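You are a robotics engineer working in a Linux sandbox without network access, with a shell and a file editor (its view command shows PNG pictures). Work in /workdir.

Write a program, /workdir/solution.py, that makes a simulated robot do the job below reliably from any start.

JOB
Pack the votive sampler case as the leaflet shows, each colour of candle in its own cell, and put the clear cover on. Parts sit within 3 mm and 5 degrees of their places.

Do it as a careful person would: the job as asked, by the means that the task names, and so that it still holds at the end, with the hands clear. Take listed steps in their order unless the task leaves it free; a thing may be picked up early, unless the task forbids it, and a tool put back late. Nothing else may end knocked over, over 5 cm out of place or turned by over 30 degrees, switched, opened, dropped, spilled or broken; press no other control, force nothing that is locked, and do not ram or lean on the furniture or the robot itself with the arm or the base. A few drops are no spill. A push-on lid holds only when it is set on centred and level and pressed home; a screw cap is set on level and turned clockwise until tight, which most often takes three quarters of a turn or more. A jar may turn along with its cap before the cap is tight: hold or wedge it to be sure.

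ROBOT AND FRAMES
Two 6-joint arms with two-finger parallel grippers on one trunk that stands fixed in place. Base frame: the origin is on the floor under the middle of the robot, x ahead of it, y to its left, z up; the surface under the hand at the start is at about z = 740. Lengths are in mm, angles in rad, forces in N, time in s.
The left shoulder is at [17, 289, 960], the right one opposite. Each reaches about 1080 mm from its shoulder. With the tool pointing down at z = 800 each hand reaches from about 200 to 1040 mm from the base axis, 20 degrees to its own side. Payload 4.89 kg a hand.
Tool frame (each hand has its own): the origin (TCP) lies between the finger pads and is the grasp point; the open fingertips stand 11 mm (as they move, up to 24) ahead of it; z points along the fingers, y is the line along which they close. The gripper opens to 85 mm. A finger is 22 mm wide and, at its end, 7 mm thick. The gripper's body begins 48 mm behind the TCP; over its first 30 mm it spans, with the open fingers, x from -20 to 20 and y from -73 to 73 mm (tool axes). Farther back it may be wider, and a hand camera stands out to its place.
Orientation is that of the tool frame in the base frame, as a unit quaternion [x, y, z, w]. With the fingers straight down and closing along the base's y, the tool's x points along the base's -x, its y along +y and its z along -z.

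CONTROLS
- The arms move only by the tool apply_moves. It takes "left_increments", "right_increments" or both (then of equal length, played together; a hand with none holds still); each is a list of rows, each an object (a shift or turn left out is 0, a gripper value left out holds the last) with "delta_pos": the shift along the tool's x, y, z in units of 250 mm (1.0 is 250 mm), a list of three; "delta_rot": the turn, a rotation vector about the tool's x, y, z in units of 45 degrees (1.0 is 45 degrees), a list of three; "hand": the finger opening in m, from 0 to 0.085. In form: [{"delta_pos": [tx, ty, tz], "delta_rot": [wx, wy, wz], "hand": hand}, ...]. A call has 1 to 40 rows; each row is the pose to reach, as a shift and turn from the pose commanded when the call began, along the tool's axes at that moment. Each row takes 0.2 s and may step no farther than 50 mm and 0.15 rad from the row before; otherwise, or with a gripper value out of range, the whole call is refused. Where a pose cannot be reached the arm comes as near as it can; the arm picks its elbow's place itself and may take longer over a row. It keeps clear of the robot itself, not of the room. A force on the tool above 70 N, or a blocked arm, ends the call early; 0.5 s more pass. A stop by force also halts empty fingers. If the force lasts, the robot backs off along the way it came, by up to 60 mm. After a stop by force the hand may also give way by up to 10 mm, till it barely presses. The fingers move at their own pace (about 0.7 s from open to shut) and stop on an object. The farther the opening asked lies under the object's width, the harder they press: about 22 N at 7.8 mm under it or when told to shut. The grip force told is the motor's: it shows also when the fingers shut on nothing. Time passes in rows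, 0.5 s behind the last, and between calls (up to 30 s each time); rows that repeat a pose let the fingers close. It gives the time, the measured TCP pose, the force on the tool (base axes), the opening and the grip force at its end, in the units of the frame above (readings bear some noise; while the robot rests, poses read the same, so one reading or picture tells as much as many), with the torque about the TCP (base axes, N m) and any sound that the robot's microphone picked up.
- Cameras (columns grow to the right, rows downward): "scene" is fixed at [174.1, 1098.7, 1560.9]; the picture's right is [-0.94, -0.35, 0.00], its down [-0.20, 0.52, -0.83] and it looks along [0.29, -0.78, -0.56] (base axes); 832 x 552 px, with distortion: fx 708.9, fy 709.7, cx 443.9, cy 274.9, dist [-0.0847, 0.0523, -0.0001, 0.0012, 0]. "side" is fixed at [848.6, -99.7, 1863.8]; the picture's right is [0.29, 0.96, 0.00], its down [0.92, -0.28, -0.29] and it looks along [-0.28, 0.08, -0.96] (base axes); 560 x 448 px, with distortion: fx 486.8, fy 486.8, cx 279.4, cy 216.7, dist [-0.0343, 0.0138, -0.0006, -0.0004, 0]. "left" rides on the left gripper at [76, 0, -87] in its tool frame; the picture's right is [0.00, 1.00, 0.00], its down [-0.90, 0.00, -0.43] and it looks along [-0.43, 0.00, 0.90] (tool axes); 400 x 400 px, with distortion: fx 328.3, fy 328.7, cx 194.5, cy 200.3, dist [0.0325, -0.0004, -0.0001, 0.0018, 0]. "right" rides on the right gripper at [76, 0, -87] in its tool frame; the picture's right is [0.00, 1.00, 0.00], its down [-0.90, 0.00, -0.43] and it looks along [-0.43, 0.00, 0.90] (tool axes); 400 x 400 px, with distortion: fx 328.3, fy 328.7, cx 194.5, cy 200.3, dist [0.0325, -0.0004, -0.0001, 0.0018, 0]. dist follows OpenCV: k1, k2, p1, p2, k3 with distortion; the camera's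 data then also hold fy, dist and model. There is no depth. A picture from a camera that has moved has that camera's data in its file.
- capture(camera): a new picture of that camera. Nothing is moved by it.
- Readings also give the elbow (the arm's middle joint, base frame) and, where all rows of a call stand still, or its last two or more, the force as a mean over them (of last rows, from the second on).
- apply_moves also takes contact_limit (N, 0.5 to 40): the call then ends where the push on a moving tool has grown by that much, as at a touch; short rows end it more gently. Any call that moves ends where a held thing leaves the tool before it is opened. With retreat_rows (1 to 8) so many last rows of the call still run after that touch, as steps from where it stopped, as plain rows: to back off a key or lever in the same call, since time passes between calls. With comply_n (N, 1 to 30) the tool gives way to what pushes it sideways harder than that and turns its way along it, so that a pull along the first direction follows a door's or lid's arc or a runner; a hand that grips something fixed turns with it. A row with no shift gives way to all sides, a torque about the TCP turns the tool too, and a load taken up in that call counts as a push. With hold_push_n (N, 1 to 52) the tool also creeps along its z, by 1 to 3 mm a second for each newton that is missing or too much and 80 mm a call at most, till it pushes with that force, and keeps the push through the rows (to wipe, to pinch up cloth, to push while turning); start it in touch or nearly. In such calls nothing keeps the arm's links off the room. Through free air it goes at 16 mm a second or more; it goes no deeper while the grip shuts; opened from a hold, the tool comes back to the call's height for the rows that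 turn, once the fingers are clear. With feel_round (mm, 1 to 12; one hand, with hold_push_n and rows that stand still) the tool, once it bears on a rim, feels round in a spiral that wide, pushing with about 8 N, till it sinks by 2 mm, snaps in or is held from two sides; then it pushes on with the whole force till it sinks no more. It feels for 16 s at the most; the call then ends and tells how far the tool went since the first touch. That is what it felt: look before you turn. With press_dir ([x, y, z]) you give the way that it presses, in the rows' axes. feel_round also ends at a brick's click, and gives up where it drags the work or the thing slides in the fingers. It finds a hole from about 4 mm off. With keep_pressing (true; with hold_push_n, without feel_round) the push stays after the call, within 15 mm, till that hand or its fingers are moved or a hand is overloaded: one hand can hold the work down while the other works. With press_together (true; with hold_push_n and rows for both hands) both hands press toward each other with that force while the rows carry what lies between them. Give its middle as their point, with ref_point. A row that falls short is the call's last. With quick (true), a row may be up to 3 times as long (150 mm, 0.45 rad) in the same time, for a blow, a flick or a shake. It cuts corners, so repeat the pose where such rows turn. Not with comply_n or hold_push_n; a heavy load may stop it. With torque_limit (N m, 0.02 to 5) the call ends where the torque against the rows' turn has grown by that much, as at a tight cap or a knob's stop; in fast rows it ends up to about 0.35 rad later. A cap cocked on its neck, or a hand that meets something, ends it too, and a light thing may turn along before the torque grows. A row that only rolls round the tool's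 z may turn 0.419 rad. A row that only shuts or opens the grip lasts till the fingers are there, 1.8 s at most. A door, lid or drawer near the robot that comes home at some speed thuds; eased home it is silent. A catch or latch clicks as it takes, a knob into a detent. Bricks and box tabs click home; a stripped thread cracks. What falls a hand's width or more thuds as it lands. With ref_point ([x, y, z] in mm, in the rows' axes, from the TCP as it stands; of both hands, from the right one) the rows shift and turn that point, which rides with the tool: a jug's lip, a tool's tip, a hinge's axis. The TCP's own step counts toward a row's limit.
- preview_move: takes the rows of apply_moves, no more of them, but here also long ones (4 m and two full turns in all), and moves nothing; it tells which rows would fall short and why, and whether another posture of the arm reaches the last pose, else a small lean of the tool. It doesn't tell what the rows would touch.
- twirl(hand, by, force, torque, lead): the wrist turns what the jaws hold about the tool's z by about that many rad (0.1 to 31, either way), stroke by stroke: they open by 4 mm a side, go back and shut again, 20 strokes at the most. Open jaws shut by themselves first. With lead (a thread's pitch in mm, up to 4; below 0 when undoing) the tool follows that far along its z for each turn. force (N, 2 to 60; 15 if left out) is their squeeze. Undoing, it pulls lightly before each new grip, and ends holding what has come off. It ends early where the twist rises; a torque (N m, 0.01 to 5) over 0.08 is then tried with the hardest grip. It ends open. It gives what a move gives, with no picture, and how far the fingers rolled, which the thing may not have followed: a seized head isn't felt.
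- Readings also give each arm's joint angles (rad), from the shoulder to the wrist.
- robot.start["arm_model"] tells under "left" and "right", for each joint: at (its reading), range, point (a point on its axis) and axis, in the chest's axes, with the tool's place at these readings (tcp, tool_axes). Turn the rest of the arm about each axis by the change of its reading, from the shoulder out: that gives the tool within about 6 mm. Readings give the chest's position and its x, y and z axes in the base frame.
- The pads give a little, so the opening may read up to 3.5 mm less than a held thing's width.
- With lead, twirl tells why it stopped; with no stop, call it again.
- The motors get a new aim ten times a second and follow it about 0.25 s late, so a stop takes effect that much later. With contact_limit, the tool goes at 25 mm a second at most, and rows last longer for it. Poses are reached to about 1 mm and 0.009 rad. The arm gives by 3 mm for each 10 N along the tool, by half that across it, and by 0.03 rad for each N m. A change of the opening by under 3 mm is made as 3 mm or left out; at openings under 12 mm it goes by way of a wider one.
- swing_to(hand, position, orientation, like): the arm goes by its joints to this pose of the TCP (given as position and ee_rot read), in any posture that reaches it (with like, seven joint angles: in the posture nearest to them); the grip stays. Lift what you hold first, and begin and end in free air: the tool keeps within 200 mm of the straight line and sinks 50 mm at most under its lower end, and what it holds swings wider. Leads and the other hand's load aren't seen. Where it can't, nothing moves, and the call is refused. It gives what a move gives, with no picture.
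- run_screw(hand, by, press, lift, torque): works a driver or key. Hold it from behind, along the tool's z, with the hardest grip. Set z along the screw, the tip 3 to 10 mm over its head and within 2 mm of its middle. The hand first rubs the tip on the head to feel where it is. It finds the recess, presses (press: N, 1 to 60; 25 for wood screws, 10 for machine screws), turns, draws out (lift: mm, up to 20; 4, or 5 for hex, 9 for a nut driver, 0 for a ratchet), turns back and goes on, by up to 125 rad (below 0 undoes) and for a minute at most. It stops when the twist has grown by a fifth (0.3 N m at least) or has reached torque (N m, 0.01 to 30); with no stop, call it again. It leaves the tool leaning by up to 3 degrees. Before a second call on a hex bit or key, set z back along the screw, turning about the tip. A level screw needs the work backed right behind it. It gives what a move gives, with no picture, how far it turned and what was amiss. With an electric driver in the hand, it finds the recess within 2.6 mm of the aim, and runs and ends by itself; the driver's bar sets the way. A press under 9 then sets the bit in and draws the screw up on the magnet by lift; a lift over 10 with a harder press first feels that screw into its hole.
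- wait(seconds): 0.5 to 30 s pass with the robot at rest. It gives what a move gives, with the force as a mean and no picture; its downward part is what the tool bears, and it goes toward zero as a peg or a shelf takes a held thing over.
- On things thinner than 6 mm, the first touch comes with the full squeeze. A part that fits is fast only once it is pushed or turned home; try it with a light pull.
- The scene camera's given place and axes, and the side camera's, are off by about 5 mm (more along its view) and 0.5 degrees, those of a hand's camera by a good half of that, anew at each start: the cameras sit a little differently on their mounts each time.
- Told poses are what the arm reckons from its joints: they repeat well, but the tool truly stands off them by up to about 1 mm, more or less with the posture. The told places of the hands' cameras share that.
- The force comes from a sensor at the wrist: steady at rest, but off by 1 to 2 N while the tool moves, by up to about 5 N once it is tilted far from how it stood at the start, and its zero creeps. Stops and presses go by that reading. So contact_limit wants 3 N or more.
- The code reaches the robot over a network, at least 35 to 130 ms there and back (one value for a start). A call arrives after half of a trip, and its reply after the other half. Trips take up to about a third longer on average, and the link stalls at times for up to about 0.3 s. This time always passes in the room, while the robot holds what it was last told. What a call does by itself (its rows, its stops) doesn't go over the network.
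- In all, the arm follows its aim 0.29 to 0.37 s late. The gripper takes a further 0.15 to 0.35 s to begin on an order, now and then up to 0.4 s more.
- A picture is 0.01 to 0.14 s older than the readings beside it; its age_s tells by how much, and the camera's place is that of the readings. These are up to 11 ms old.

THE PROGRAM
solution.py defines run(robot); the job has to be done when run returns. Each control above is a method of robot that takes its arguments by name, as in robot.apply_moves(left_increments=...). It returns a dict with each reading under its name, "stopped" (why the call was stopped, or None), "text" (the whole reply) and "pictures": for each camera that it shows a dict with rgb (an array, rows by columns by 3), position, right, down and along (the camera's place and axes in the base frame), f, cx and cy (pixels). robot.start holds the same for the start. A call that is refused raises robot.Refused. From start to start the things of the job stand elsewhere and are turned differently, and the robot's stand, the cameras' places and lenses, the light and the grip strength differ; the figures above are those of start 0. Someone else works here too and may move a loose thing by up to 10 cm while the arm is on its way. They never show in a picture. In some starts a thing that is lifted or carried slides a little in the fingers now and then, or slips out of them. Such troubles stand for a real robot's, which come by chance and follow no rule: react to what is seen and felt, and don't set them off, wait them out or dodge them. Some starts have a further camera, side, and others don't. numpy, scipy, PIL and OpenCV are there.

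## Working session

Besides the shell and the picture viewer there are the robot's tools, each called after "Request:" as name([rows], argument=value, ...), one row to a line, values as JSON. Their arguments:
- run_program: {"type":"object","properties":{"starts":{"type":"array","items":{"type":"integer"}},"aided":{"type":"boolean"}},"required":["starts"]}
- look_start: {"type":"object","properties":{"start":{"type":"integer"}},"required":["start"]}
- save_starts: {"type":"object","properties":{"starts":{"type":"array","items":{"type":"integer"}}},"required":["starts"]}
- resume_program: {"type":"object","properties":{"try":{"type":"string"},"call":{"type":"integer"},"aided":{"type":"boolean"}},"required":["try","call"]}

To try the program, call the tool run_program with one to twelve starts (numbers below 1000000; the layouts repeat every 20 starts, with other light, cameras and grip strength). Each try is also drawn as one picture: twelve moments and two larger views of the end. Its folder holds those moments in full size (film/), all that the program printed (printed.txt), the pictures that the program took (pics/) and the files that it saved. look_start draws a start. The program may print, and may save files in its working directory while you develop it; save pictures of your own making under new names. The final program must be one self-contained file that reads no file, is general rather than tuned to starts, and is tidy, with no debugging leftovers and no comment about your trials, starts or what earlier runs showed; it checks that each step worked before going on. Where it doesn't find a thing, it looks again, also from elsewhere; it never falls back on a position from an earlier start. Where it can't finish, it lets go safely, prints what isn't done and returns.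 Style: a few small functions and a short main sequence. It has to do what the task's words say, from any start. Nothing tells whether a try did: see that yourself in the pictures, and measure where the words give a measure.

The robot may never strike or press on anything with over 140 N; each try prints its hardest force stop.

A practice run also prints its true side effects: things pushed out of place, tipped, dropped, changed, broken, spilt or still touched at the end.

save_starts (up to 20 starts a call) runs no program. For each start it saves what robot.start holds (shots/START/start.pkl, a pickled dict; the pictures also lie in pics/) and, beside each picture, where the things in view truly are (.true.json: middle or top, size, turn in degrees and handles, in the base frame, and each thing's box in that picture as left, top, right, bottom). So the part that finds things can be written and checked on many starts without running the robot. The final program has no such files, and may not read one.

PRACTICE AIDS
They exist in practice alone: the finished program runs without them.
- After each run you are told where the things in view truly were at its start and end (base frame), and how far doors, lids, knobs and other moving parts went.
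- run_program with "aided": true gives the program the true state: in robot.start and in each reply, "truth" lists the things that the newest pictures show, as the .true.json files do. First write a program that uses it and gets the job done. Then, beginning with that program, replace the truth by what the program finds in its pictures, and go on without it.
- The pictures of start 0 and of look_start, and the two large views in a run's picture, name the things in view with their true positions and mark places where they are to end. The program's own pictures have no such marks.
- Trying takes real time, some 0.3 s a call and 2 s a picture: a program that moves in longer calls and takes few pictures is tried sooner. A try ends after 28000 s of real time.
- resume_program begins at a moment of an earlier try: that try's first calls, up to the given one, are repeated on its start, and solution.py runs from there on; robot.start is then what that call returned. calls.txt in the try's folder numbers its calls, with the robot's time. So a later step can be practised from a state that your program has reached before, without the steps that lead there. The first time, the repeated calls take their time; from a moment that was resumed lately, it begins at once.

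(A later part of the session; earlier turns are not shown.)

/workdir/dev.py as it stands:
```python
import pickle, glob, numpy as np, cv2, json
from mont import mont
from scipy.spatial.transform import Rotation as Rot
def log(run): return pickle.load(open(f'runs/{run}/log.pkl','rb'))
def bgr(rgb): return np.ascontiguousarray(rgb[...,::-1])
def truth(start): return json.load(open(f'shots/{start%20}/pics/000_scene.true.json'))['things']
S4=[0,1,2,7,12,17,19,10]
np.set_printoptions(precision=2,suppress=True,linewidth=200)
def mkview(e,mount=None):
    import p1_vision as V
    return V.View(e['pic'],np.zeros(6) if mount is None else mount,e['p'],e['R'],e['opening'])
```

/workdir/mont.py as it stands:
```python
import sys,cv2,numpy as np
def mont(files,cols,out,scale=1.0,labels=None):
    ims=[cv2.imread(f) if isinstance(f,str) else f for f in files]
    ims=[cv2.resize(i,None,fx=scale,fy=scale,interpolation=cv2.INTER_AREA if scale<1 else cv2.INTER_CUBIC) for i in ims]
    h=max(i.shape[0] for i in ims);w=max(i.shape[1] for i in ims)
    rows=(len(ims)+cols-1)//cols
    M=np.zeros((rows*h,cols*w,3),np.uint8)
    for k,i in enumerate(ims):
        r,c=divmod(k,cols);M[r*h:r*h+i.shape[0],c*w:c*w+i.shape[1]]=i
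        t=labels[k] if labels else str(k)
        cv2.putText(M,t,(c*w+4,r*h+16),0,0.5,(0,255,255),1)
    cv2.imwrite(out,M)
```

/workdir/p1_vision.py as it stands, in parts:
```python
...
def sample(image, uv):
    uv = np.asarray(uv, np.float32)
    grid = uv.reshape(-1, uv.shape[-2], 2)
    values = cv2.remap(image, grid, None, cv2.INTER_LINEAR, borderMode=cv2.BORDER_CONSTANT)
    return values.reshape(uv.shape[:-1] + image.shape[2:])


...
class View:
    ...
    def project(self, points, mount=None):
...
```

Request:
run_program(starts=[20,21,22,23,24,25,26,27,28,29], aided=true)

```text
start 20: the program ran to its end; ended at 75 s after 42 calls; force stops 0; side effects: none; picture: runs/008_start20/film.png
truly, at the start (base frame, mm): sampler case middle [609.0, -27.0, 757.0], turned -90.0 degrees; long divider middle [828.0, 263.0, 760.0], turned -89.0 degrees; short divider middle [787.0, 329.0, 760.0], turned -89.0 degrees; short divider middle [789.0, 197.0, 760.0], turned -89.0 degrees; short divider middle [748.0, 262.0, 760.0], turned -89.0 degrees; votive glass middle [400.0, -43.0, 760.0], turned 168.0 degrees; votive candle middle [617.0, -440.0, 767.0], turned 19.0 degrees; votive glass middle [592.0, 465.0, 760.0], turned 132.0 degrees; votive candle middle [562.0, -333.0, 767.0], turned 179.0 degrees; votive glass middle [481.0, 119.0, 760.0], turned 47.0 degrees; votive candle middle [503.0, -258.0, 767.0], turned -66.0 degrees; votive glass middle [645.0, 296.0, 760.0], turned -180.0 degrees; votive candle middle [465.0, 3.0, 767.0], turned 169.0 degrees; votive glass middle [492.0, 345.0, 760.0], turned 78.0 degrees; votive candle middle [790.0, -323.0, 767.0], turned -145.0 degrees; votive glass middle [967.0, 237.0, 760.0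], turned 30.0 degrees
truly, at the end (base frame, mm): sampler case middle [609.0, -27.0, 757.0], turned -90.0 degrees; long divider middle [828.0, 263.0, 760.0], turned -89.0 degrees; short divider middle [787.0, 329.0, 760.0], turned -89.0 degrees; short divider middle [789.0, 197.0, 760.0], turned -89.0 degrees; short divider middle [748.0, 262.0, 760.0], turned -89.0 degrees; votive glass middle [400.0, -43.0, 760.0], turned 168.0 degrees; votive candle middle [617.0, -440.0, 767.0], turned 19.0 degrees; votive glass middle [592.0, 465.0, 760.0], turned 132.0 degrees; votive candle middle [562.0, -333.0, 767.0], turned 179.0 degrees; votive glass middle [481.0, 119.0, 760.0], turned 47.0 degrees; votive candle middle [503.0, -258.0, 767.0], turned -66.0 degrees; votive glass middle [645.0, 296.0, 760.0], turned -180.0 degrees; votive candle middle [465.0, 3.0, 767.0], turned 169.0 degrees; votive glass middle [492.0, 345.0, 760.0], turned 78.0 degrees; votive candle middle [790.0, -323.0, 767.0], turned -145.0 degrees; votive glass middle [967.0, 237.0, 760.0], turned 30.0 degrees

start 21: the program ran to its end; ended at 70 s after 42 calls; force stops 0; side effects: none; picture: runs/008_start21/film.png
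truly, at the start (base frame, mm): sampler case middle [468.0, 1.0, 757.0], turned -8.0 degrees; long divider middle [809.0, 320.0, 760.0], turned -90.0 degrees; short divider middle [769.0, 386.0, 760.0], turned -90.0 degrees; short divider middle [769.0, 254.0, 760.0], turned -90.0 degrees; short divider middle [729.0, 320.0, 760.0], turned -90.0 degrees; votive glass middle [639.0, 423.0, 760.0], turned -155.0 degrees; votive candle middle [643.0, -228.0, 767.0], turned -120.0 degrees; votive glass middle [655.0, 159.0, 760.0], turned 60.0 degrees; votive candle middle [509.0, -143.0, 767.0], turned -143.0 degrees; votive glass middle [628.0, 253.0, 760.0], turned 180.0 degrees; votive candle middle [572.0, -190.0, 767.0], turned 86.0 degrees; votive glass middle [396.0, 350.0, 760.0], turned 149.0 degrees; votive candle middle [691.0, -373.0, 767.0], turned 164.0 degrees; votive glass middle [881.0, 226.0, 760.0], turned 45.0 degrees; votive candle middle [355.0, -163.0, 767.0], turned 161.0 degrees; votive glass middle [550.0, 258.0, 760.0], turned 130.0 degrees
truly, at the end (base frame, mm): sampler case middle [468.0, 1.0, 757.0], turned -8.0 degrees; long divider middle [809.0, 320.0, 760.0], turned -90.0 degrees; short divider middle [769.0, 386.0, 760.0], turned -90.0 degrees; short divider middle [769.0, 254.0, 760.0], turned -90.0 degrees; short divider middle [729.0, 320.0, 760.0], turned -90.0 degrees; votive glass middle [639.0, 423.0, 760.0], turned -155.0 degrees; votive candle middle [643.0, -228.0, 767.0], turned -120.0 degrees; votive glass middle [655.0, 159.0, 760.0], turned 60.0 degrees; votive candle middle [509.0, -143.0, 767.0], turned -143.0 degrees; votive glass middle [628.0, 253.0, 760.0], turned 180.0 degrees; votive candle middle [572.0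, -190.0, 767.0], turned 86.0 degrees; votive glass middle [396.0, 350.0, 760.0], turned 149.0 degrees; votive candle middle [691.0, -373.0, 767.0], turned 164.0 degrees; votive glass middle [881.0, 226.0, 760.0], turned 45.0 degrees; votive candle middle [355.0, -163.0, 767.0], turned 161.0 degrees; votive glass middle [550.0, 258.0, 760.0], turned 130.0 degrees

start 22: the program ran to its end; ended at 75 s after 42 calls; force stops 0; side effects: none; picture: runs/008_start22/film.png
truly, at the start (base frame, mm): sampler case middle [512.0, -113.0, 757.0], turned -8.0 degrees; long divider middle [860.0, 337.0, 760.0], turned -72.0 degrees; short divider middle [801.0, 388.0, 760.0], turned -72.0 degrees; short divider middle [842.0, 262.0, 760.0], turned -72.0 degrees; short divider middle [784.0, 313.0, 760.0], turned -72.0 degrees; votive glass middle [499.0, 48.0, 760.0], turned 21.0 degrees; votive candle middle [533.0, -314.0, 767.0], turned -28.0 degrees; votive glass middle [587.0, 288.0, 760.0], turned -169.0 degrees; votive candle middle [661.0, -313.0, 767.0], turned 36.0 degrees; votive glass middle [643.0, 93.0, 760.0], turned 69.0 degrees; votive candle middle [680.0, -450.0, 767.0], turned -132.0 degrees; votive glass middle [534.0, 194.0, 760.0], turned 43.0 degrees; votive candle middle [763.0, -224.0, 767.0], turned 174.0 degrees; votive glass middle [505.0, 363.0, 760.0], turned -169.0 degrees; votive candle middle [702.0, -235.0, 767.0], turned 98.0 degrees; votive glass middle [684.0, 343.0, 760.0], turned 159.0 degrees
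truly, at the end (base frame, mm): sampler case middle [512.0, -113.0, 757.0], turned -8.0 degrees; long divider middle [860.0, 337.0, 760.0], turned -72.0 degrees; short divider middle [801.0, 388.0, 760.0], turned -72.0 degrees; short divider middle [842.0, 262.0, 760.0], turned -72.0 degrees; short divider middle [784.0, 313.0, 760.0], turned -72.0 degrees; votive glass middle [499.0, 48.0, 760.0], turned 21.0 degrees; votive candle middle [533.0, -314.0, 767.0], turned -28.0 degrees; votive glass middle [587.0, 288.0, 760.0], turned -169.0 degrees; votive candle middle [661.0, -313.0, 767.0], turned 36.0 degrees; votive glass middle [643.0, 93.0, 760.0], turned 69.0 degrees; votive candle middle [680.0, -450.0, 767.0], turned -132.0 degrees; votive glass middle [534.0, 194.0, 760.0], turned 43.0 degrees; votive candle middle [763.0, -224.0, 767.0], turned 174.0 degrees; votive glass middle [505.0, 363.0, 760.0], turned -169.0 degrees; votive candle middle [702.0, -235.0, 767.0], turned 98.0 degrees; votive glass middle [684.0, 343.0, 760.0], turned 159.0 degrees

start 23: the program ran to its end; ended at 76 s after 42 calls; force stops 0; side effects: none; picture: runs/008_start23/film.png
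truly, at the start (base frame, mm): sampler case middle [601.0, 10.0, 757.0], turned -90.0 degrees; long divider middle [864.0, 343.0, 760.0], turned -79.0 degrees; short divider middle [812.0, 400.0, 760.0], turned -79.0 degrees; short divider middle [838.0, 271.0, 760.0], turned -79.0 degrees; short divider middle [786.0, 328.0, 760.0], turned -79.0 degrees; votive glass middle [486.0, 186.0, 760.0], turned -178.0 degrees; votive candle middle [649.0, -430.0, 767.0], turned -54.0 degrees; votive glass middle [459.0, 428.0, 760.0], turned 56.0 degrees; votive candle middle [648.0, -249.0, 767.0], turned 58.0 degrees; votive glass middle [580.0, 221.0, 760.0], turned 51.0 degrees; votive candle middle [676.0, -173.0, 767.0], turned -68.0 degrees; votive glass middle [693.0, 261.0, 760.0], turned 171.0 degrees; votive candle middle [482.0, -401.0, 767.0], turned -5.0 degrees; votive glass middle [381.0, 252.0, 760.0], turned -122.0 degrees; votive candle middle [426.0, -210.0, 767.0], turned -102.0 degrees; votive glass middle [689.0, 358.0, 760.0], turned 62.0 degrees
truly, at the end (base frame, mm): sampler case middle [601.0, 10.0, 757.0], turned -90.0 degrees; long divider middle [864.0, 343.0, 760.0], turned -79.0 degrees; short divider middle [812.0, 400.0, 760.0], turned -79.0 degrees; short divider middle [838.0, 271.0, 760.0], turned -79.0 degrees; short divider middle [786.0, 328.0, 760.0], turned -79.0 degrees; votive glass middle [486.0, 186.0, 760.0], turned -178.0 degrees; votive candle middle [649.0, -430.0, 767.0], turned -54.0 degrees; votive glass middle [459.0, 428.0, 760.0], turned 56.0 degrees; votive candle middle [648.0, -249.0, 767.0], turned 58.0 degrees; votive glass middle [580.0, 221.0, 760.0], turned 51.0 degrees; votive candle middle [676.0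, -173.0, 767.0], turned -68.0 degrees; votive glass middle [693.0, 261.0, 760.0], turned 171.0 degrees; votive candle middle [482.0, -401.0, 767.0], turned -5.0 degrees; votive glass middle [381.0, 252.0, 760.0], turned -122.0 degrees; votive candle middle [426.0, -210.0, 767.0], turned -102.0 degrees; votive glass middle [689.0, 358.0, 760.0], turned 62.0 degrees

start 24: the program ran to its end; ended at 73 s after 42 calls; force stops 0; side effects: none; picture: runs/008_start24/film.png
truly, at the start (base frame, mm): sampler case middle [551.0, 10.0, 757.0], turned -90.0 degrees; long divider middle [759.0, 320.0, 760.0], turned -90.0 degrees; short divider middle [719.0, 386.0, 760.0], turned -90.0 degrees; short divider middle [719.0, 254.0, 760.0], turned -90.0 degrees; short divider middle [679.0, 320.0, 760.0], turned -90.0 degrees; votive glass middle [414.0, 270.0, 760.0], turned 116.0 degrees; votive candle middle [760.0, -311.0, 767.0], turned 0.0 degrees; votive glass middle [686.0, 503.0, 760.0], turned 111.0 degrees; votive candle middle [600.0, -495.0, 767.0], turned -106.0 degrees; votive glass middle [558.0, 337.0, 760.0], turned -78.0 degrees; votive candle middle [543.0, -220.0, 767.0], turned 87.0 degrees; votive glass middle [410.0, 484.0, 760.0], turned 79.0 degrees; votive candle middle [562.0, -343.0, 767.0], turned -83.0 degrees; votive glass middle [399.0, 13.0, 760.0], turned 61.0 degrees; votive candle middle [711.0, -374.0, 767.0], turned -100.0 degrees; votive glass middle [833.0, 288.0, 760.0], turned 23.0 degrees
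truly, at the end (base frame, mm): sampler case middle [551.0, 10.0, 757.0], turned -90.0 degrees; long divider middle [759.0, 320.0, 760.0], turned -90.0 degrees; short divider middle [719.0, 386.0, 760.0], turned -90.0 degrees; short divider middle [719.0, 254.0, 760.0], turned -90.0 degrees; short divider middle [679.0, 320.0, 760.0], turned -90.0 degrees; votive glass middle [414.0, 270.0, 760.0], turned 116.0 degrees; votive candle middle [760.0, -311.0, 767.0], turned 0.0 degrees; votive glass middle [686.0, 503.0, 760.0], turned 111.0 degrees; votive candle middle [600.0, -495.0, 767.0], turned -106.0 degrees; votive glass middle [558.0, 337.0, 760.0], turned -78.0 degrees; votive candle middle [543.0, -220.0, 767.0], turned 87.0 degrees; votive glass middle [410.0, 484.0, 760.0], turned 79.0 degrees; votive candle middle [562.0, -343.0, 767.0], turned -83.0 degrees; votive glass middle [399.0, 13.0, 760.0], turned 61.0 degrees; votive candle middle [711.0, -374.0, 767.0], turned -100.0 degrees; votive glass middle [833.0, 288.0, 760.0], turned 23.0 degrees

start 25: the program ran to its end; ended at 72 s after 42 calls; force stops 0; side effects: none; picture: runs/008_start25/film.png
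truly, at the start (base frame, mm): sampler case middle [551.0, 10.0, 757.0], turned -90.0 degrees; long divider middle [772.0, 362.0, 760.0], turned -96.0 degrees; short divider middle [739.0, 432.0, 760.0], turned -96.0 degrees; short divider middle [725.0, 301.0, 760.0], turned -96.0 degrees; short divider middle [692.0, 370.0, 760.0], turned -96.0 degrees; votive glass middle [480.0, 342.0, 760.0], turned -131.0 degrees; votive candle middle [571.0, -533.0, 767.0], turned 46.0 degrees; votive glass middle [581.0, 312.0, 760.0], turned -154.0 degrees; votive candle middle [632.0, -190.0, 767.0], turned 130.0 degrees; votive glass middle [582.0, 410.0, 760.0], turned 151.0 degrees; votive candle middle [567.0, -432.0, 767.0], turned -64.0 degrees; votive glass middle [458.0, 182.0, 760.0], turned -90.0 degrees; votive candle middle [723.0, -187.0, 767.0], turned 128.0 degrees; votive glass middle [608.0, 203.0, 760.0], turned 116.0 degrees; votive candle middle [428.0, 9.0, 767.0], turned -147.0 degrees; votive glass middle [738.0, 190.0, 760.0], turned -72.0 degrees
truly, at the end (base frame, mm): sampler case middle [551.0, 10.0, 757.0], turned -90.0 degrees; long divider middle [772.0, 362.0, 760.0], turned -96.0 degrees; short divider middle [739.0, 432.0, 760.0], turned -96.0 degrees; short divider middle [725.0, 301.0, 760.0], turned -96.0 degrees; short divider middle [692.0, 370.0, 760.0], turned -96.0 degrees; votive glass middle [480.0, 342.0, 760.0], turned -131.0 degrees; votive candle middle [571.0, -533.0, 767.0], turned 46.0 degrees; votive glass middle [581.0, 312.0, 760.0], turned -154.0 degrees; votive candle middle [632.0, -190.0, 767.0], turned 130.0 degrees; votive glass middle [582.0, 410.0, 760.0], turned 151.0 degrees; votive candle middle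 [567.0, -432.0, 767.0], turned -64.0 degrees; votive glass middle [458.0, 182.0, 760.0], turned -90.0 degrees; votive candle middle [723.0, -187.0, 767.0], turned 128.0 degrees; votive glass middle [608.0, 203.0, 760.0], turned 116.0 degrees; votive candle middle [428.0, 9.0, 767.0], turned -147.0 degrees; votive glass middle [738.0, 190.0, 760.0], turned -72.0 degrees

start 26: the program ran to its end; ended at 74 s after 42 calls; force stops 0; side effects: none; picture: runs/008_start26/film.png
truly, at the start (base frame, mm): sampler case middle [707.0, 1.0, 757.0], turned -90.0 degrees; long divider middle [865.0, 285.0, 760.0], turned -86.0 degrees; short divider middle [820.0, 348.0, 760.0], turned -86.0 degrees; short divider middle [829.0, 216.0, 760.0], turned -86.0 degrees; short divider middle [785.0, 279.0, 760.0], turned -86.0 degrees; votive glass middle [537.0, 204.0, 760.0], turned 62.0 degrees; votive candle middle [520.0, -142.0, 767.0], turned -101.0 degrees; votive glass middle [679.0, 189.0, 760.0], turned 80.0 degrees; votive candle middle [846.0, -195.0, 767.0], turned 101.0 degrees; votive glass middle [610.0, 370.0, 760.0], turned -90.0 degrees; votive candle middle [603.0, -83.0, 767.0], turned -85.0 degrees; votive glass middle [899.0, 468.0, 760.0], turned -173.0 degrees; votive candle middle [464.0, -309.0, 767.0], turned 100.0 degrees; votive glass middle [679.0, 380.0, 760.0], turned 174.0 degrees; votive candle middle [759.0, -439.0, 767.0], turned -63.0 degrees; votive glass middle [497.0, 32.0, 760.0], turned 112.0 degrees
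truly, at the end (base frame, mm): sampler case middle [707.0, 1.0, 757.0], turned -90.0 degrees; long divider middle [865.0, 285.0, 760.0], turned -86.0 degrees; short divider middle [820.0, 348.0, 760.0], turned -86.0 degrees; short divider middle [829.0, 216.0, 760.0], turned -86.0 degrees; short divider middle [785.0, 279.0, 760.0], turned -86.0 degrees; votive glass middle [537.0, 204.0, 760.0], turned 62.0 degrees; votive candle middle [520.0, -142.0, 767.0], turned -101.0 degrees; votive glass middle [679.0, 189.0, 760.0], turned 80.0 degrees; votive candle middle [846.0, -195.0, 767.0], turned 101.0 degrees; votive glass middle [610.0, 370.0, 760.0], turned -90.0 degrees; votive candle middle [603.0, -83.0, 767.0], turned -85.0 degrees; votive glass middle [899.0, 468.0, 760.0], turned -173.0 degrees; votive candle middle [464.0, -309.0, 767.0], turned 100.0 degrees; votive glass middle [679.0, 380.0, 760.0], turned 174.0 degrees; votive candle middle [759.0, -439.0, 767.0], turned -63.0 degrees; votive glass middle [497.0, 32.0, 760.0], turned 112.0 degrees

start 27: the program ran to its end; ended at 73 s after 42 calls; force stops 0; side effects: none; picture: runs/008_start27/film.png
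truly, at the start (base frame, mm): sampler case middle [712.0, 34.0, 757.0], turned 88.0 degrees; long divider middle [979.0, 342.0, 760.0], turned -79.0 degrees; short divider middle [927.0, 398.0, 760.0], turned -79.0 degrees; short divider middle [953.0, 269.0, 760.0], turned -79.0 degrees; short divider middle [901.0, 326.0, 760.0], turned -79.0 degrees; votive glass middle [583.0, -33.0, 760.0], turned 85.0 degrees; votive candle middle [685.0, -354.0, 767.0], turned 81.0 degrees; votive glass middle [679.0, 262.0, 760.0], turned 125.0 degrees; votive candle middle [710.0, -188.0, 767.0], turned 151.0 degrees; votive glass middle [502.0, 484.0, 760.0], turned -99.0 degrees; votive candle middle [794.0, -156.0, 767.0], turned -76.0 degrees; votive glass middle [538.0, 391.0, 760.0], turned 9.0 degrees; votive candle middle [784.0, -281.0, 767.0], turned -142.0 degrees; votive glass middle [754.0, 412.0, 760.0], turned -148.0 degrees; votive candle middle [645.0, -167.0, 767.0], turned 85.0 degrees; votive glass middle [679.0, 532.0, 760.0], turned 158.0 degrees
truly, at the end (base frame, mm): sampler case middle [712.0, 34.0, 757.0], turned 88.0 degrees; long divider middle [979.0, 342.0, 760.0], turned -79.0 degrees; short divider middle [927.0, 398.0, 760.0], turned -79.0 degrees; short divider middle [953.0, 269.0, 760.0], turned -79.0 degrees; short divider middle [901.0, 326.0, 760.0], turned -79.0 degrees; votive glass middle [583.0, -33.0, 760.0], turned 85.0 degrees; votive candle middle [685.0, -354.0, 767.0], turned 81.0 degrees; votive glass middle [679.0, 262.0, 760.0], turned 125.0 degrees; votive candle middle [710.0, -188.0, 767.0], turned 151.0 degrees; votive glass middle [502.0, 484.0, 760.0], turned -99.0 degrees; votive candle middle [794.0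, -156.0, 767.0], turned -76.0 degrees; votive glass middle [538.0, 391.0, 760.0], turned 9.0 degrees; votive candle middle [784.0, -281.0, 767.0], turned -142.0 degrees; votive glass middle [754.0, 412.0, 760.0], turned -148.0 degrees; votive candle middle [645.0, -167.0, 767.0], turned 85.0 degrees; votive glass middle [679.0, 532.0, 760.0], turned 158.0 degrees

start 28: the program ran to its end; ended at 76 s after 42 calls; force stops 0; side effects: none; picture: runs/008_start28/film.png
truly, at the start (base frame, mm): sampler case middle [557.0, -30.0, 757.0], turned -89.0 degrees; long divider middle [748.0, 278.0, 760.0], turned -91.0 degrees; short divider middle [709.0, 345.0, 760.0], turned -91.0 degrees; short divider middle [707.0, 213.0, 760.0], turned -91.0 degrees; short divider middle [668.0, 279.0, 760.0], turned -91.0 degrees; votive glass middle [422.0, 47.0, 760.0], turned 143.0 degrees; votive candle middle [552.0, -420.0, 767.0], turned 179.0 degrees; votive glass middle [450.0, 161.0, 760.0], turned -16.0 degrees; votive candle middle [632.0, -255.0, 767.0], turned 82.0 degrees; votive glass middle [592.0, 272.0, 760.0], turned 137.0 degrees; votive candle middle [719.0, -400.0, 767.0], turned -117.0 degrees; votive glass middle [404.0, 286.0, 760.0], turned -61.0 degrees; votive candle middle [560.0, -230.0, 767.0], turned 73.0 degrees; votive glass middle [871.0, 254.0, 760.0], turned 103.0 degrees; votive candle middle [362.0, -95.0, 767.0], turned -13.0 degrees; votive glass middle [463.0, 364.0, 760.0], turned 16.0 degrees
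truly, at the end (base frame, mm): sampler case middle [557.0, -30.0, 757.0], turned -89.0 degrees; long divider middle [748.0, 278.0, 760.0], turned -91.0 degrees; short divider middle [709.0, 345.0, 760.0], turned -91.0 degrees; short divider middle [707.0, 213.0, 760.0], turned -91.0 degrees; short divider middle [668.0, 279.0, 760.0], turned -91.0 degrees; votive glass middle [422.0, 47.0, 760.0], turned 143.0 degrees; votive candle middle [552.0, -420.0, 767.0], turned 179.0 degrees; votive glass middle [450.0, 161.0, 760.0], turned -16.0 degrees; votive candle middle [632.0, -255.0, 767.0], turned 82.0 degrees; votive glass middle [592.0, 272.0, 760.0], turned 137.0 degrees; votive candle middle [719.0, -400.0, 767.0], turned -117.0 degrees; votive glass middle [404.0, 286.0, 760.0], turned -61.0 degrees; votive candle middle [560.0, -230.0, 767.0], turned 73.0 degrees; votive glass middle [871.0, 254.0, 760.0], turned 103.0 degrees; votive candle middle [362.0, -95.0, 767.0], turned -13.0 degrees; votive glass middle [463.0, 364.0, 760.0], turned 16.0 degrees

start 29: the program ran to its end; ended at 75 s after 42 calls; force stops 0; side effects: none; picture: runs/008_start29/film.png
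truly, at the start (base frame, mm): sampler case middle [594.0, 46.0, 757.0], turned -167.0 degrees; long divider middle [873.0, 278.0, 760.0], turned -92.0 degrees; short divider middle [835.0, 345.0, 760.0], turned -92.0 degrees; short divider middle [831.0, 213.0, 760.0], turned -92.0 degrees; short divider middle [793.0, 280.0, 760.0], turned -92.0 degrees; votive glass middle [615.0, 180.0, 760.0], turned -3.0 degrees; votive candle middle [658.0, -408.0, 767.0], turned 171.0 degrees; votive glass middle [959.0, 216.0, 760.0], turned 28.0 degrees; votive candle middle [489.0, -261.0, 767.0], turned -175.0 degrees; votive glass middle [825.0, 480.0, 760.0], turned 130.0 degrees; votive candle middle [874.0, -366.0, 767.0], turned 115.0 degrees; votive glass middle [527.0, 227.0, 760.0], turned 27.0 degrees; votive candle middle [774.0, -467.0, 767.0], turned 139.0 degrees; votive glass middle [687.0, 363.0, 760.0], turned -67.0 degrees; votive candle middle [818.0, -197.0, 767.0], turned -84.0 degrees; votive glass middle [554.0, 349.0, 760.0], turned -71.0 degrees
truly, at the end (base frame, mm): sampler case middle [594.0, 46.0, 757.0], turned -167.0 degrees; long divider middle [873.0, 278.0, 760.0], turned -92.0 degrees; short divider middle [835.0, 345.0, 760.0], turned -92.0 degrees; short divider middle [831.0, 213.0, 760.0], turned -92.0 degrees; short divider middle [793.0, 280.0, 760.0], turned -92.0 degrees; votive glass middle [615.0, 180.0, 760.0], turned -3.0 degrees; votive candle middle [658.0, -408.0, 767.0], turned 171.0 degrees; votive glass middle [959.0, 216.0, 760.0], turned 28.0 degrees; votive candle middle [489.0, -261.0, 767.0], turned -175.0 degrees; votive glass middle [825.0, 480.0, 760.0], turned 130.0 degrees; votive candle middle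 [874.0, -366.0, 767.0], turned 115.0 degrees; votive glass middle [527.0, 227.0, 760.0], turned 27.0 degrees; votive candle middle [774.0, -467.0, 767.0], turned 139.0 degrees; votive glass middle [687.0, 363.0, 760.0], turned -67.0 degrees; votive candle middle [818.0, -197.0, 767.0], turned -84.0 degrees; votive glass middle [554.0, 349.0, 760.0], turned -71.0 degrees
```

Request:
run_program(starts=[30,31,32,33,34,35,36,37,38,39], aided=true)

```text
start 30: the program ran to its end; ended at 72 s after 42 calls; force stops 0; side effects: none; picture: runs/009_start30/film.png
truly, at the start (base frame, mm): sampler case middle [494.0, 2.0, 757.0], turned 152.0 degrees; long divider middle [859.0, 270.0, 760.0], turned -90.0 degrees; short divider middle [819.0, 336.0, 760.0], turned -90.0 degrees; short divider middle [819.0, 204.0, 760.0], turned -90.0 degrees; short divider middle [779.0, 270.0, 760.0], turned -90.0 degrees; votive glass middle [920.0, 280.0, 760.0], turned 173.0 degrees; votive candle middle [449.0, -431.0, 767.0], turned 4.0 degrees; votive glass middle [645.0, 254.0, 760.0], turned 11.0 degrees; votive candle middle [661.0, -368.0, 767.0], turned 44.0 degrees; votive glass middle [680.0, 426.0, 760.0], turned -48.0 degrees; votive candle middle [523.0, -422.0, 767.0], turned 128.0 degrees; votive glass middle [672.0, 178.0, 760.0], turned -163.0 degrees; votive candle middle [535.0, -577.0, 767.0], turned -60.0 degrees; votive glass middle [507.0, 395.0, 760.0], turned -109.0 degrees; votive candle middle [490.0, -159.0, 767.0], turned -174.0 degrees; votive glass middle [594.0, 347.0, 760.0], turned -104.0 degrees
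truly, at the end (base frame, mm): sampler case middle [494.0, 2.0, 757.0], turned 152.0 degrees; long divider middle [859.0, 270.0, 760.0], turned -90.0 degrees; short divider middle [819.0, 336.0, 760.0], turned -90.0 degrees; short divider middle [819.0, 204.0, 760.0], turned -90.0 degrees; short divider middle [779.0, 270.0, 760.0], turned -90.0 degrees; votive glass middle [920.0, 280.0, 760.0], turned 173.0 degrees; votive candle middle [449.0, -431.0, 767.0], turned 4.0 degrees; votive glass middle [645.0, 254.0, 760.0], turned 11.0 degrees; votive candle middle [661.0, -368.0, 767.0], turned 44.0 degrees; votive glass middle [680.0, 426.0, 760.0], turned -48.0 degrees; votive candle middle [523.0, -422.0, 767.0], turned 128.0 degrees; votive glass middle [672.0, 178.0, 760.0], turned -163.0 degrees; votive candle middle [535.0, -577.0, 767.0], turned -60.0 degrees; votive glass middle [507.0, 395.0, 760.0], turned -109.0 degrees; votive candle middle [490.0, -159.0, 767.0], turned -174.0 degrees; votive glass middle [594.0, 347.0, 760.0], turned -104.0 degrees

start 31: the program ran to its end; ended at 72 s after 42 calls; force stops 0; side effects: none; picture: runs/009_start31/film.png
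truly, at the start (base frame, mm): sampler case middle [464.0, -100.0, 757.0], turned 5.0 degrees; long divider middle [761.0, 208.0, 760.0], turned -97.0 degrees; short divider middle [729.0, 279.0, 760.0], turned -97.0 degrees; short divider middle [714.0, 148.0, 760.0], turned -97.0 degrees; short divider middle [682.0, 218.0, 760.0], turned -97.0 degrees; votive glass middle [419.0, 293.0, 760.0], turned -2.0 degrees; votive candle middle [533.0, -602.0, 767.0], turned 52.0 degrees; votive glass middle [589.0, 425.0, 760.0], turned 129.0 degrees; votive candle middle [624.0, -476.0, 767.0], turned -48.0 degrees; votive glass middle [435.0, 49.0, 760.0], turned 62.0 degrees; votive candle middle [385.0, -278.0, 767.0], turned 84.0 degrees; votive glass middle [499.0, 413.0, 760.0], turned 81.0 degrees; votive candle middle [518.0, -304.0, 767.0], turned 70.0 degrees; votive glass middle [601.0, 68.0, 760.0], turned -119.0 degrees; votive candle middle [576.0, -242.0, 767.0], turned -91.0 degrees; votive glass middle [347.0, 35.0, 760.0], turned 164.0 degrees
truly, at the end (base frame, mm): sampler case middle [464.0, -100.0, 757.0], turned 5.0 degrees; long divider middle [761.0, 208.0, 760.0], turned -97.0 degrees; short divider middle [729.0, 279.0, 760.0], turned -97.0 degrees; short divider middle [714.0, 148.0, 760.0], turned -97.0 degrees; short divider middle [682.0, 218.0, 760.0], turned -97.0 degrees; votive glass middle [419.0, 293.0, 760.0], turned -2.0 degrees; votive candle middle [533.0, -602.0, 767.0], turned 52.0 degrees; votive glass middle [589.0, 425.0, 760.0], turned 129.0 degrees; votive candle middle [624.0, -476.0, 767.0], turned -48.0 degrees; votive glass middle [435.0, 49.0, 760.0], turned 62.0 degrees; votive candle middle [385.0, -278.0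, 767.0], turned 84.0 degrees; votive glass middle [499.0, 413.0, 760.0], turned 81.0 degrees; votive candle middle [518.0, -304.0, 767.0], turned 70.0 degrees; votive glass middle [601.0, 68.0, 760.0], turned -119.0 degrees; votive candle middle [576.0, -242.0, 767.0], turned -91.0 degrees; votive glass middle [347.0, 35.0, 760.0], turned 164.0 degrees

start 32: the program ran to its end; ended at 72 s after 42 calls; force stops 0; side effects: none; picture: runs/009_start32/film.png
truly, at the start (base frame, mm): sampler case middle [428.0, -15.0, 757.0], turned 151.0 degrees; long divider middle [765.0, 288.0, 760.0], turned -90.0 degrees; short divider middle [726.0, 354.0, 760.0], turned -90.0 degrees; short divider middle [725.0, 222.0, 760.0], turned -90.0 degrees; short divider middle [685.0, 288.0, 760.0], turned -90.0 degrees; votive glass middle [399.0, 308.0, 760.0], turned 17.0 degrees; votive candle middle [539.0, -225.0, 767.0], turned -37.0 degrees; votive glass middle [593.0, 213.0, 760.0], turned 163.0 degrees; votive candle middle [577.0, -386.0, 767.0], turned -94.0 degrees; votive glass middle [577.0, 296.0, 760.0], turned -104.0 degrees; votive candle middle [622.0, -312.0, 767.0], turned 46.0 degrees; votive glass middle [506.0, 393.0, 760.0], turned 160.0 degrees; votive candle middle [462.0, -200.0, 767.0], turned 130.0 degrees; votive glass middle [437.0, 215.0, 760.0], turned 176.0 degrees; votive candle middle [659.0, -228.0, 767.0], turned 158.0 degrees; votive glass middle [876.0, 365.0, 760.0], turned -164.0 degrees
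truly, at the end (base frame, mm): sampler case middle [428.0, -15.0, 757.0], turned 151.0 degrees; long divider middle [765.0, 288.0, 760.0], turned -90.0 degrees; short divider middle [726.0, 354.0, 760.0], turned -90.0 degrees; short divider middle [725.0, 222.0, 760.0], turned -90.0 degrees; short divider middle [685.0, 288.0, 760.0], turned -90.0 degrees; votive glass middle [399.0, 308.0, 760.0], turned 17.0 degrees; votive candle middle [539.0, -225.0, 767.0], turned -37.0 degrees; votive glass middle [593.0, 213.0, 760.0], turned 163.0 degrees; votive candle middle [577.0, -386.0, 767.0], turned -94.0 degrees; votive glass middle [577.0, 296.0, 760.0], turned -104.0 degrees; votive candle middle [622.0, -312.0, 767.0], turned 46.0 degrees; votive glass middle [506.0, 393.0, 760.0], turned 160.0 degrees; votive candle middle [462.0, -200.0, 767.0], turned 130.0 degrees; votive glass middle [437.0, 215.0, 760.0], turned 176.0 degrees; votive candle middle [659.0, -228.0, 767.0], turned 158.0 degrees; votive glass middle [876.0, 365.0, 760.0], turned -164.0 degrees

start 33: the program ran to its end; ended at 73 s after 42 calls; force stops 0; side effects: none; picture: runs/009_start33/film.png
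truly, at the start (base frame, mm): sampler case middle [513.0, -74.0, 757.0], turned -162.0 degrees; long divider middle [802.0, 204.0, 760.0], turned -95.0 degrees; short divider middle [768.0, 273.0, 760.0], turned -95.0 degrees; short divider middle [757.0, 142.0, 760.0], turned -95.0 degrees; short divider middle [722.0, 211.0, 760.0], turned -95.0 degrees; votive glass middle [587.0, 87.0, 760.0], turned -120.0 degrees; votive candle middle [548.0, -420.0, 767.0], turned 55.0 degrees; votive glass middle [669.0, 444.0, 760.0], turned 142.0 degrees; votive candle middle [618.0, -440.0, 767.0], turned 138.0 degrees; votive glass middle [571.0, 163.0, 760.0], turned -180.0 degrees; votive candle middle [668.0, -283.0, 767.0], turned -44.0 degrees; votive glass middle [449.0, 78.0, 760.0], turned -145.0 degrees; votive candle middle [545.0, -532.0, 767.0], turned -120.0 degrees; votive glass middle [561.0, 248.0, 760.0], turned -174.0 degrees; votive candle middle [757.0, -308.0, 767.0], turned 105.0 degrees; votive glass middle [878.0, 260.0, 760.0], turned 45.0 degrees
truly, at the end (base frame, mm): sampler case middle [513.0, -74.0, 757.0], turned -162.0 degrees; long divider middle [802.0, 204.0, 760.0], turned -95.0 degrees; short divider middle [768.0, 273.0, 760.0], turned -95.0 degrees; short divider middle [757.0, 142.0, 760.0], turned -95.0 degrees; short divider middle [722.0, 211.0, 760.0], turned -95.0 degrees; votive glass middle [587.0, 87.0, 760.0], turned -120.0 degrees; votive candle middle [548.0, -420.0, 767.0], turned 55.0 degrees; votive glass middle [669.0, 444.0, 760.0], turned 142.0 degrees; votive candle middle [618.0, -440.0, 767.0], turned 138.0 degrees; votive glass middle [571.0, 163.0, 760.0], turned -180.0 degrees; votive candle middle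 [668.0, -283.0, 767.0], turned -44.0 degrees; votive glass middle [449.0, 78.0, 760.0], turned -145.0 degrees; votive candle middle [545.0, -532.0, 767.0], turned -120.0 degrees; votive glass middle [561.0, 248.0, 760.0], turned -174.0 degrees; votive candle middle [757.0, -308.0, 767.0], turned 105.0 degrees; votive glass middle [878.0, 260.0, 760.0], turned 45.0 degrees

start 34: the program ran to its end; ended at 74 s after 42 calls; force stops 0; side effects: none; picture: runs/009_start34/film.png
truly, at the start (base frame, mm): sampler case middle [550.0, -9.0, 757.0], turned -3.0 degrees; long divider middle [898.0, 308.0, 760.0], turned -87.0 degrees; short divider middle [855.0, 372.0, 760.0], turned -87.0 degrees; short divider middle [861.0, 240.0, 760.0], turned -87.0 degrees; short divider middle [818.0, 304.0, 760.0], turned -87.0 degrees; votive glass middle [691.0, 127.0, 760.0], turned -146.0 degrees; votive candle middle [731.0, -251.0, 767.0], turned -100.0 degrees; votive glass middle [574.0, 400.0, 760.0], turned 82.0 degrees; votive candle middle [748.0, -164.0, 767.0], turned 149.0 degrees; votive glass middle [608.0, 301.0, 760.0], turned -11.0 degrees; votive candle middle [838.0, -168.0, 767.0], turned 169.0 degrees; votive glass middle [583.0, 229.0, 760.0], turned -9.0 degrees; votive candle middle [631.0, -380.0, 767.0], turned -13.0 degrees; votive glass middle [744.0, 351.0, 760.0], turned -125.0 degrees; votive candle middle [487.0, -285.0, 767.0], turned -168.0 degrees; votive glass middle [987.0, 208.0, 760.0], turned -105.0 degrees
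truly, at the end (base frame, mm): sampler case middle [550.0, -9.0, 757.0], turned -3.0 degrees; long divider middle [898.0, 308.0, 760.0], turned -87.0 degrees; short divider middle [855.0, 372.0, 760.0], turned -87.0 degrees; short divider middle [861.0, 240.0, 760.0], turned -87.0 degrees; short divider middle [818.0, 304.0, 760.0], turned -87.0 degrees; votive glass middle [691.0, 127.0, 760.0], turned -146.0 degrees; votive candle middle [731.0, -251.0, 767.0], turned -100.0 degrees; votive glass middle [574.0, 400.0, 760.0], turned 82.0 degrees; votive candle middle [748.0, -164.0, 767.0], turned 149.0 degrees; votive glass middle [608.0, 301.0, 760.0], turned -11.0 degrees; votive candle middle [838.0, -168.0, 767.0], turned 169.0 degrees; votive glass middle [583.0, 229.0, 760.0], turned -9.0 degrees; votive candle middle [631.0, -380.0, 767.0], turned -13.0 degrees; votive glass middle [744.0, 351.0, 760.0], turned -125.0 degrees; votive candle middle [487.0, -285.0, 767.0], turned -168.0 degrees; votive glass middle [987.0, 208.0, 760.0], turned -105.0 degrees

start 35: the program ran to its end; ended at 74 s after 42 calls; force stops 0; side effects: none; picture: runs/009_start35/film.png
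truly, at the start (base frame, mm): sampler case middle [556.0, 22.0, 757.0], turned -85.0 degrees; long divider middle [730.0, 304.0, 760.0], turned -85.0 degrees; short divider middle [684.0, 366.0, 760.0], turned -85.0 degrees; short divider middle [696.0, 235.0, 760.0], turned -85.0 degrees; short divider middle [650.0, 296.0, 760.0], turned -85.0 degrees; votive glass middle [404.0, 38.0, 760.0], turned 136.0 degrees; votive candle middle [701.0, -236.0, 767.0], turned -8.0 degrees; votive glass middle [497.0, 231.0, 760.0], turned -140.0 degrees; votive candle middle [536.0, -200.0, 767.0], turned -173.0 degrees; votive glass middle [848.0, 237.0, 760.0], turned 159.0 degrees; votive candle middle [635.0, -217.0, 767.0], turned 133.0 degrees; votive glass middle [482.0, 552.0, 760.0], turned -153.0 degrees; votive candle middle [687.0, -358.0, 767.0], turned -180.0 degrees; votive glass middle [810.0, 379.0, 760.0], turned 100.0 degrees; votive candle middle [493.0, -335.0, 767.0], turned 24.0 degrees; votive glass middle [544.0, 323.0, 760.0], turned -159.0 degrees
truly, at the end (base frame, mm): sampler case middle [556.0, 22.0, 757.0], turned -85.0 degrees; long divider middle [730.0, 304.0, 760.0], turned -85.0 degrees; short divider middle [684.0, 366.0, 760.0], turned -85.0 degrees; short divider middle [696.0, 235.0, 760.0], turned -85.0 degrees; short divider middle [650.0, 296.0, 760.0], turned -85.0 degrees; votive glass middle [404.0, 38.0, 760.0], turned 136.0 degrees; votive candle middle [701.0, -236.0, 767.0], turned -8.0 degrees; votive glass middle [497.0, 231.0, 760.0], turned -140.0 degrees; votive candle middle [536.0, -200.0, 767.0], turned -173.0 degrees; votive glass middle [848.0, 237.0, 760.0], turned 159.0 degrees; votive candle middle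 [635.0, -217.0, 767.0], turned 133.0 degrees; votive glass middle [482.0, 552.0, 760.0], turned -153.0 degrees; votive candle middle [687.0, -358.0, 767.0], turned -180.0 degrees; votive glass middle [810.0, 379.0, 760.0], turned 100.0 degrees; votive candle middle [493.0, -335.0, 767.0], turned 24.0 degrees; votive glass middle [544.0, 323.0, 760.0], turned -159.0 degrees

start 36: the program ran to its end; ended at 73 s after 42 calls; force stops 0; side effects: none; picture: runs/009_start36/film.png
truly, at the start (base frame, mm): sampler case middle [538.0, -34.0, 757.0], turned -1.0 degrees; long divider middle [809.0, 320.0, 760.0], turned -90.0 degrees; short divider middle [769.0, 386.0, 760.0], turned -90.0 degrees; short divider middle [769.0, 254.0, 760.0], turned -90.0 degrees; short divider middle [729.0, 320.0, 760.0], turned -90.0 degrees; votive glass middle [527.0, 209.0, 760.0], turned 46.0 degrees; votive candle middle [700.0, -283.0, 767.0], turned -81.0 degrees; votive glass middle [597.0, 317.0, 760.0], turned -107.0 degrees; votive candle middle [550.0, -424.0, 767.0], turned -87.0 degrees; votive glass middle [612.0, 196.0, 760.0], turned 14.0 degrees; votive candle middle [464.0, -178.0, 767.0], turned -47.0 degrees; votive glass middle [423.0, 206.0, 760.0], turned -56.0 degrees; votive candle middle [597.0, -346.0, 767.0], turned 133.0 degrees; votive glass middle [550.0, 432.0, 760.0], turned 36.0 degrees; votive candle middle [487.0, 134.0, 767.0], turned 162.0 degrees; votive glass middle [981.0, 284.0, 760.0], turned -61.0 degrees
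truly, at the end (base frame, mm): sampler case middle [538.0, -34.0, 757.0], turned -1.0 degrees; long divider middle [809.0, 320.0, 760.0], turned -90.0 degrees; short divider middle [769.0, 386.0, 760.0], turned -90.0 degrees; short divider middle [769.0, 254.0, 760.0], turned -90.0 degrees; short divider middle [729.0, 320.0, 760.0], turned -90.0 degrees; votive glass middle [527.0, 209.0, 760.0], turned 46.0 degrees; votive candle middle [700.0, -283.0, 767.0], turned -81.0 degrees; votive glass middle [597.0, 317.0, 760.0], turned -107.0 degrees; votive candle middle [550.0, -424.0, 767.0], turned -87.0 degrees; votive glass middle [612.0, 196.0, 760.0], turned 14.0 degrees; votive candle middle [464.0, -178.0, 767.0], turned -47.0 degrees; votive glass middle [423.0, 206.0, 760.0], turned -56.0 degrees; votive candle middle [597.0, -346.0, 767.0], turned 133.0 degrees; votive glass middle [550.0, 432.0, 760.0], turned 36.0 degrees; votive candle middle [487.0, 134.0, 767.0], turned 162.0 degrees; votive glass middle [981.0, 284.0, 760.0], turned -61.0 degrees

start 37: the program ran to its end; ended at 73 s after 42 calls; force stops 0; side effects: none; picture: runs/009_start37/film.png
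truly, at the start (base frame, mm): sampler case middle [551.0, -1.0, 757.0], turned 1.0 degrees; long divider middle [848.0, 321.0, 760.0], turned -96.0 degrees; short divider middle [815.0, 390.0, 760.0], turned -96.0 degrees; short divider middle [801.0, 259.0, 760.0], turned -96.0 degrees; short divider middle [768.0, 329.0, 760.0], turned -96.0 degrees; votive glass middle [626.0, 330.0, 760.0], turned 146.0 degrees; votive candle middle [941.0, -327.0, 767.0], turned 117.0 degrees; votive glass middle [608.0, 203.0, 760.0], turned -39.0 degrees; votive candle middle [818.0, -355.0, 767.0], turned -28.0 degrees; votive glass middle [823.0, 532.0, 760.0], turned 32.0 degrees; votive candle middle [677.0, -281.0, 767.0], turned 71.0 degrees; votive glass middle [695.0, 409.0, 760.0], turned -80.0 degrees; votive candle middle [827.0, -214.0, 767.0], turned -75.0 degrees; votive glass middle [685.0, 256.0, 760.0], turned -93.0 degrees; votive candle middle [604.0, -381.0, 767.0], turned 39.0 degrees; votive glass middle [966.0, 251.0, 760.0], turned -169.0 degrees
truly, at the end (base frame, mm): sampler case middle [551.0, -1.0, 757.0], turned 1.0 degrees; long divider middle [848.0, 321.0, 760.0], turned -96.0 degrees; short divider middle [815.0, 390.0, 760.0], turned -96.0 degrees; short divider middle [801.0, 259.0, 760.0], turned -96.0 degrees; short divider middle [768.0, 329.0, 760.0], turned -96.0 degrees; votive glass middle [626.0, 330.0, 760.0], turned 146.0 degrees; votive candle middle [941.0, -327.0, 767.0], turned 117.0 degrees; votive glass middle [608.0, 203.0, 760.0], turned -39.0 degrees; votive candle middle [818.0, -355.0, 767.0], turned -28.0 degrees; votive glass middle [823.0, 532.0, 760.0], turned 32.0 degrees; votive candle middle [677.0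, -281.0, 767.0], turned 71.0 degrees; votive glass middle [695.0, 409.0, 760.0], turned -80.0 degrees; votive candle middle [827.0, -214.0, 767.0], turned -75.0 degrees; votive glass middle [685.0, 256.0, 760.0], turned -93.0 degrees; votive candle middle [604.0, -381.0, 767.0], turned 39.0 degrees; votive glass middle [966.0, 251.0, 760.0], turned -169.0 degrees

start 38: the program ran to its end; ended at 74 s after 42 calls; force stops 0; side effects: none; picture: runs/009_start38/film.png
truly, at the start (base frame, mm): sampler case middle [701.0, 10.0, 757.0], turned -90.0 degrees; long divider middle [906.0, 346.0, 760.0], turned -91.0 degrees; short divider middle [866.0, 412.0, 760.0], turned -91.0 degrees; short divider middle [865.0, 280.0, 760.0], turned -91.0 degrees; short divider middle [826.0, 347.0, 760.0], turned -91.0 degrees; votive glass middle [544.0, 252.0, 760.0], turned -161.0 degrees; votive candle middle [814.0, -489.0, 767.0], turned -109.0 degrees; votive glass middle [748.0, 241.0, 760.0], turned 173.0 degrees; votive candle middle [830.0, -143.0, 767.0], turned 64.0 degrees; votive glass middle [647.0, 342.0, 760.0], turned -25.0 degrees; votive candle middle [717.0, -315.0, 767.0], turned 80.0 degrees; votive glass middle [702.0, 446.0, 760.0], turned 70.0 degrees; votive candle middle [720.0, -232.0, 767.0], turned 105.0 degrees; votive glass middle [971.0, 313.0, 760.0], turned -68.0 degrees; votive candle middle [485.0, -396.0, 767.0], turned -55.0 degrees; votive glass middle [648.0, 245.0, 760.0], turned 87.0 degrees
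truly, at the end (base frame, mm): sampler case middle [701.0, 10.0, 757.0], turned -90.0 degrees; long divider middle [906.0, 346.0, 760.0], turned -91.0 degrees; short divider middle [866.0, 412.0, 760.0], turned -91.0 degrees; short divider middle [865.0, 280.0, 760.0], turned -91.0 degrees; short divider middle [826.0, 347.0, 760.0], turned -91.0 degrees; votive glass middle [544.0, 252.0, 760.0], turned -161.0 degrees; votive candle middle [814.0, -489.0, 767.0], turned -109.0 degrees; votive glass middle [748.0, 241.0, 760.0], turned 173.0 degrees; votive candle middle [830.0, -143.0, 767.0], turned 64.0 degrees; votive glass middle [647.0, 342.0, 760.0], turned -25.0 degrees; votive candle middle [717.0, -315.0, 767.0], turned 80.0 degrees; votive glass middle [702.0, 446.0, 760.0], turned 70.0 degrees; votive candle middle [720.0, -232.0, 767.0], turned 105.0 degrees; votive glass middle [971.0, 313.0, 760.0], turned -68.0 degrees; votive candle middle [485.0, -396.0, 767.0], turned -55.0 degrees; votive glass middle [648.0, 245.0, 760.0], turned 87.0 degrees

start 39: the program ran to its end; ended at 71 s after 42 calls; force stops 0; side effects: none; picture: runs/009_start39/film.png
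truly, at the start (base frame, mm): sampler case middle [556.0, 40.0, 757.0], turned -7.0 degrees; long divider middle [909.0, 320.0, 760.0], turned -90.0 degrees; short divider middle [869.0, 386.0, 760.0], turned -90.0 degrees; short divider middle [869.0, 254.0, 760.0], turned -90.0 degrees; short divider middle [829.0, 320.0, 760.0], turned -90.0 degrees; votive glass middle [550.0, 292.0, 760.0], turned 101.0 degrees; votive candle middle [955.0, -310.0, 767.0], turned -91.0 degrees; votive glass middle [1058.0, 232.0, 760.0], turned 144.0 degrees; votive candle middle [556.0, -279.0, 767.0], turned -124.0 degrees; votive glass middle [628.0, 414.0, 760.0], turned -174.0 degrees; votive candle middle [642.0, -362.0, 767.0], turned -18.0 degrees; votive glass middle [722.0, 400.0, 760.0], turned -28.0 degrees; votive candle middle [763.0, -215.0, 767.0], turned -53.0 degrees; votive glass middle [746.0, 215.0, 760.0], turned 126.0 degrees; votive candle middle [862.0, -195.0, 767.0], turned -117.0 degrees; votive glass middle [769.0, 480.0, 760.0], turned 70.0 degrees
truly, at the end (base frame, mm): sampler case middle [556.0, 40.0, 757.0], turned -7.0 degrees; long divider middle [909.0, 320.0, 760.0], turned -90.0 degrees; short divider middle [869.0, 386.0, 760.0], turned -90.0 degrees; short divider middle [869.0, 254.0, 760.0], turned -90.0 degrees; short divider middle [829.0, 320.0, 760.0], turned -90.0 degrees; votive glass middle [550.0, 292.0, 760.0], turned 101.0 degrees; votive candle middle [955.0, -310.0, 767.0], turned -91.0 degrees; votive glass middle [1058.0, 232.0, 760.0], turned 144.0 degrees; votive candle middle [556.0, -279.0, 767.0], turned -124.0 degrees; votive glass middle [628.0, 414.0, 760.0], turned -174.0 degrees; votive candle middle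 [642.0, -362.0, 767.0], turned -18.0 degrees; votive glass middle [722.0, 400.0, 760.0], turned -28.0 degrees; votive candle middle [763.0, -215.0, 767.0], turned -53.0 degrees; votive glass middle [746.0, 215.0, 760.0], turned 126.0 degrees; votive candle middle [862.0, -195.0, 767.0], turned -117.0 degrees; votive glass middle [769.0, 480.0, 760.0], turned 70.0 degrees
```

```bash
cd /workdir && cat >> dev.py <<'EOF'
def survey_log(s): return pickle.load(open(glob.glob(f'runs/00[89]_start{20+s}/log.pkl')[0],'rb'))
EOF
python3 -c "
from dev import *
from p1_vision import *
ims=[]
X,Y=np.meshgrid(np.arange(1200,250,-3.),np.arange(700,-700,-3.),indexing='ij')
G=np.dstack([X,Y,X*0+760])
for s in range(20):
    vs=[mkview(e) for e in survey_log(s) if e['tag']=='survey']
    acc=0;W=1e-9
    for v in vs:
        uv=v.project(G); w=sample(v.clear,uv)/np.linalg.norm(G-v.eye,axis=2)**12*1e30
        acc=acc+sample(v.rgb,uv)*w[...,None];W=W+w
    ims.append(bgr((acc/W[...,None]).astype(np.uint8)))
mont(ims,4,'v/a.png')
"
```

```text
(no output)
```

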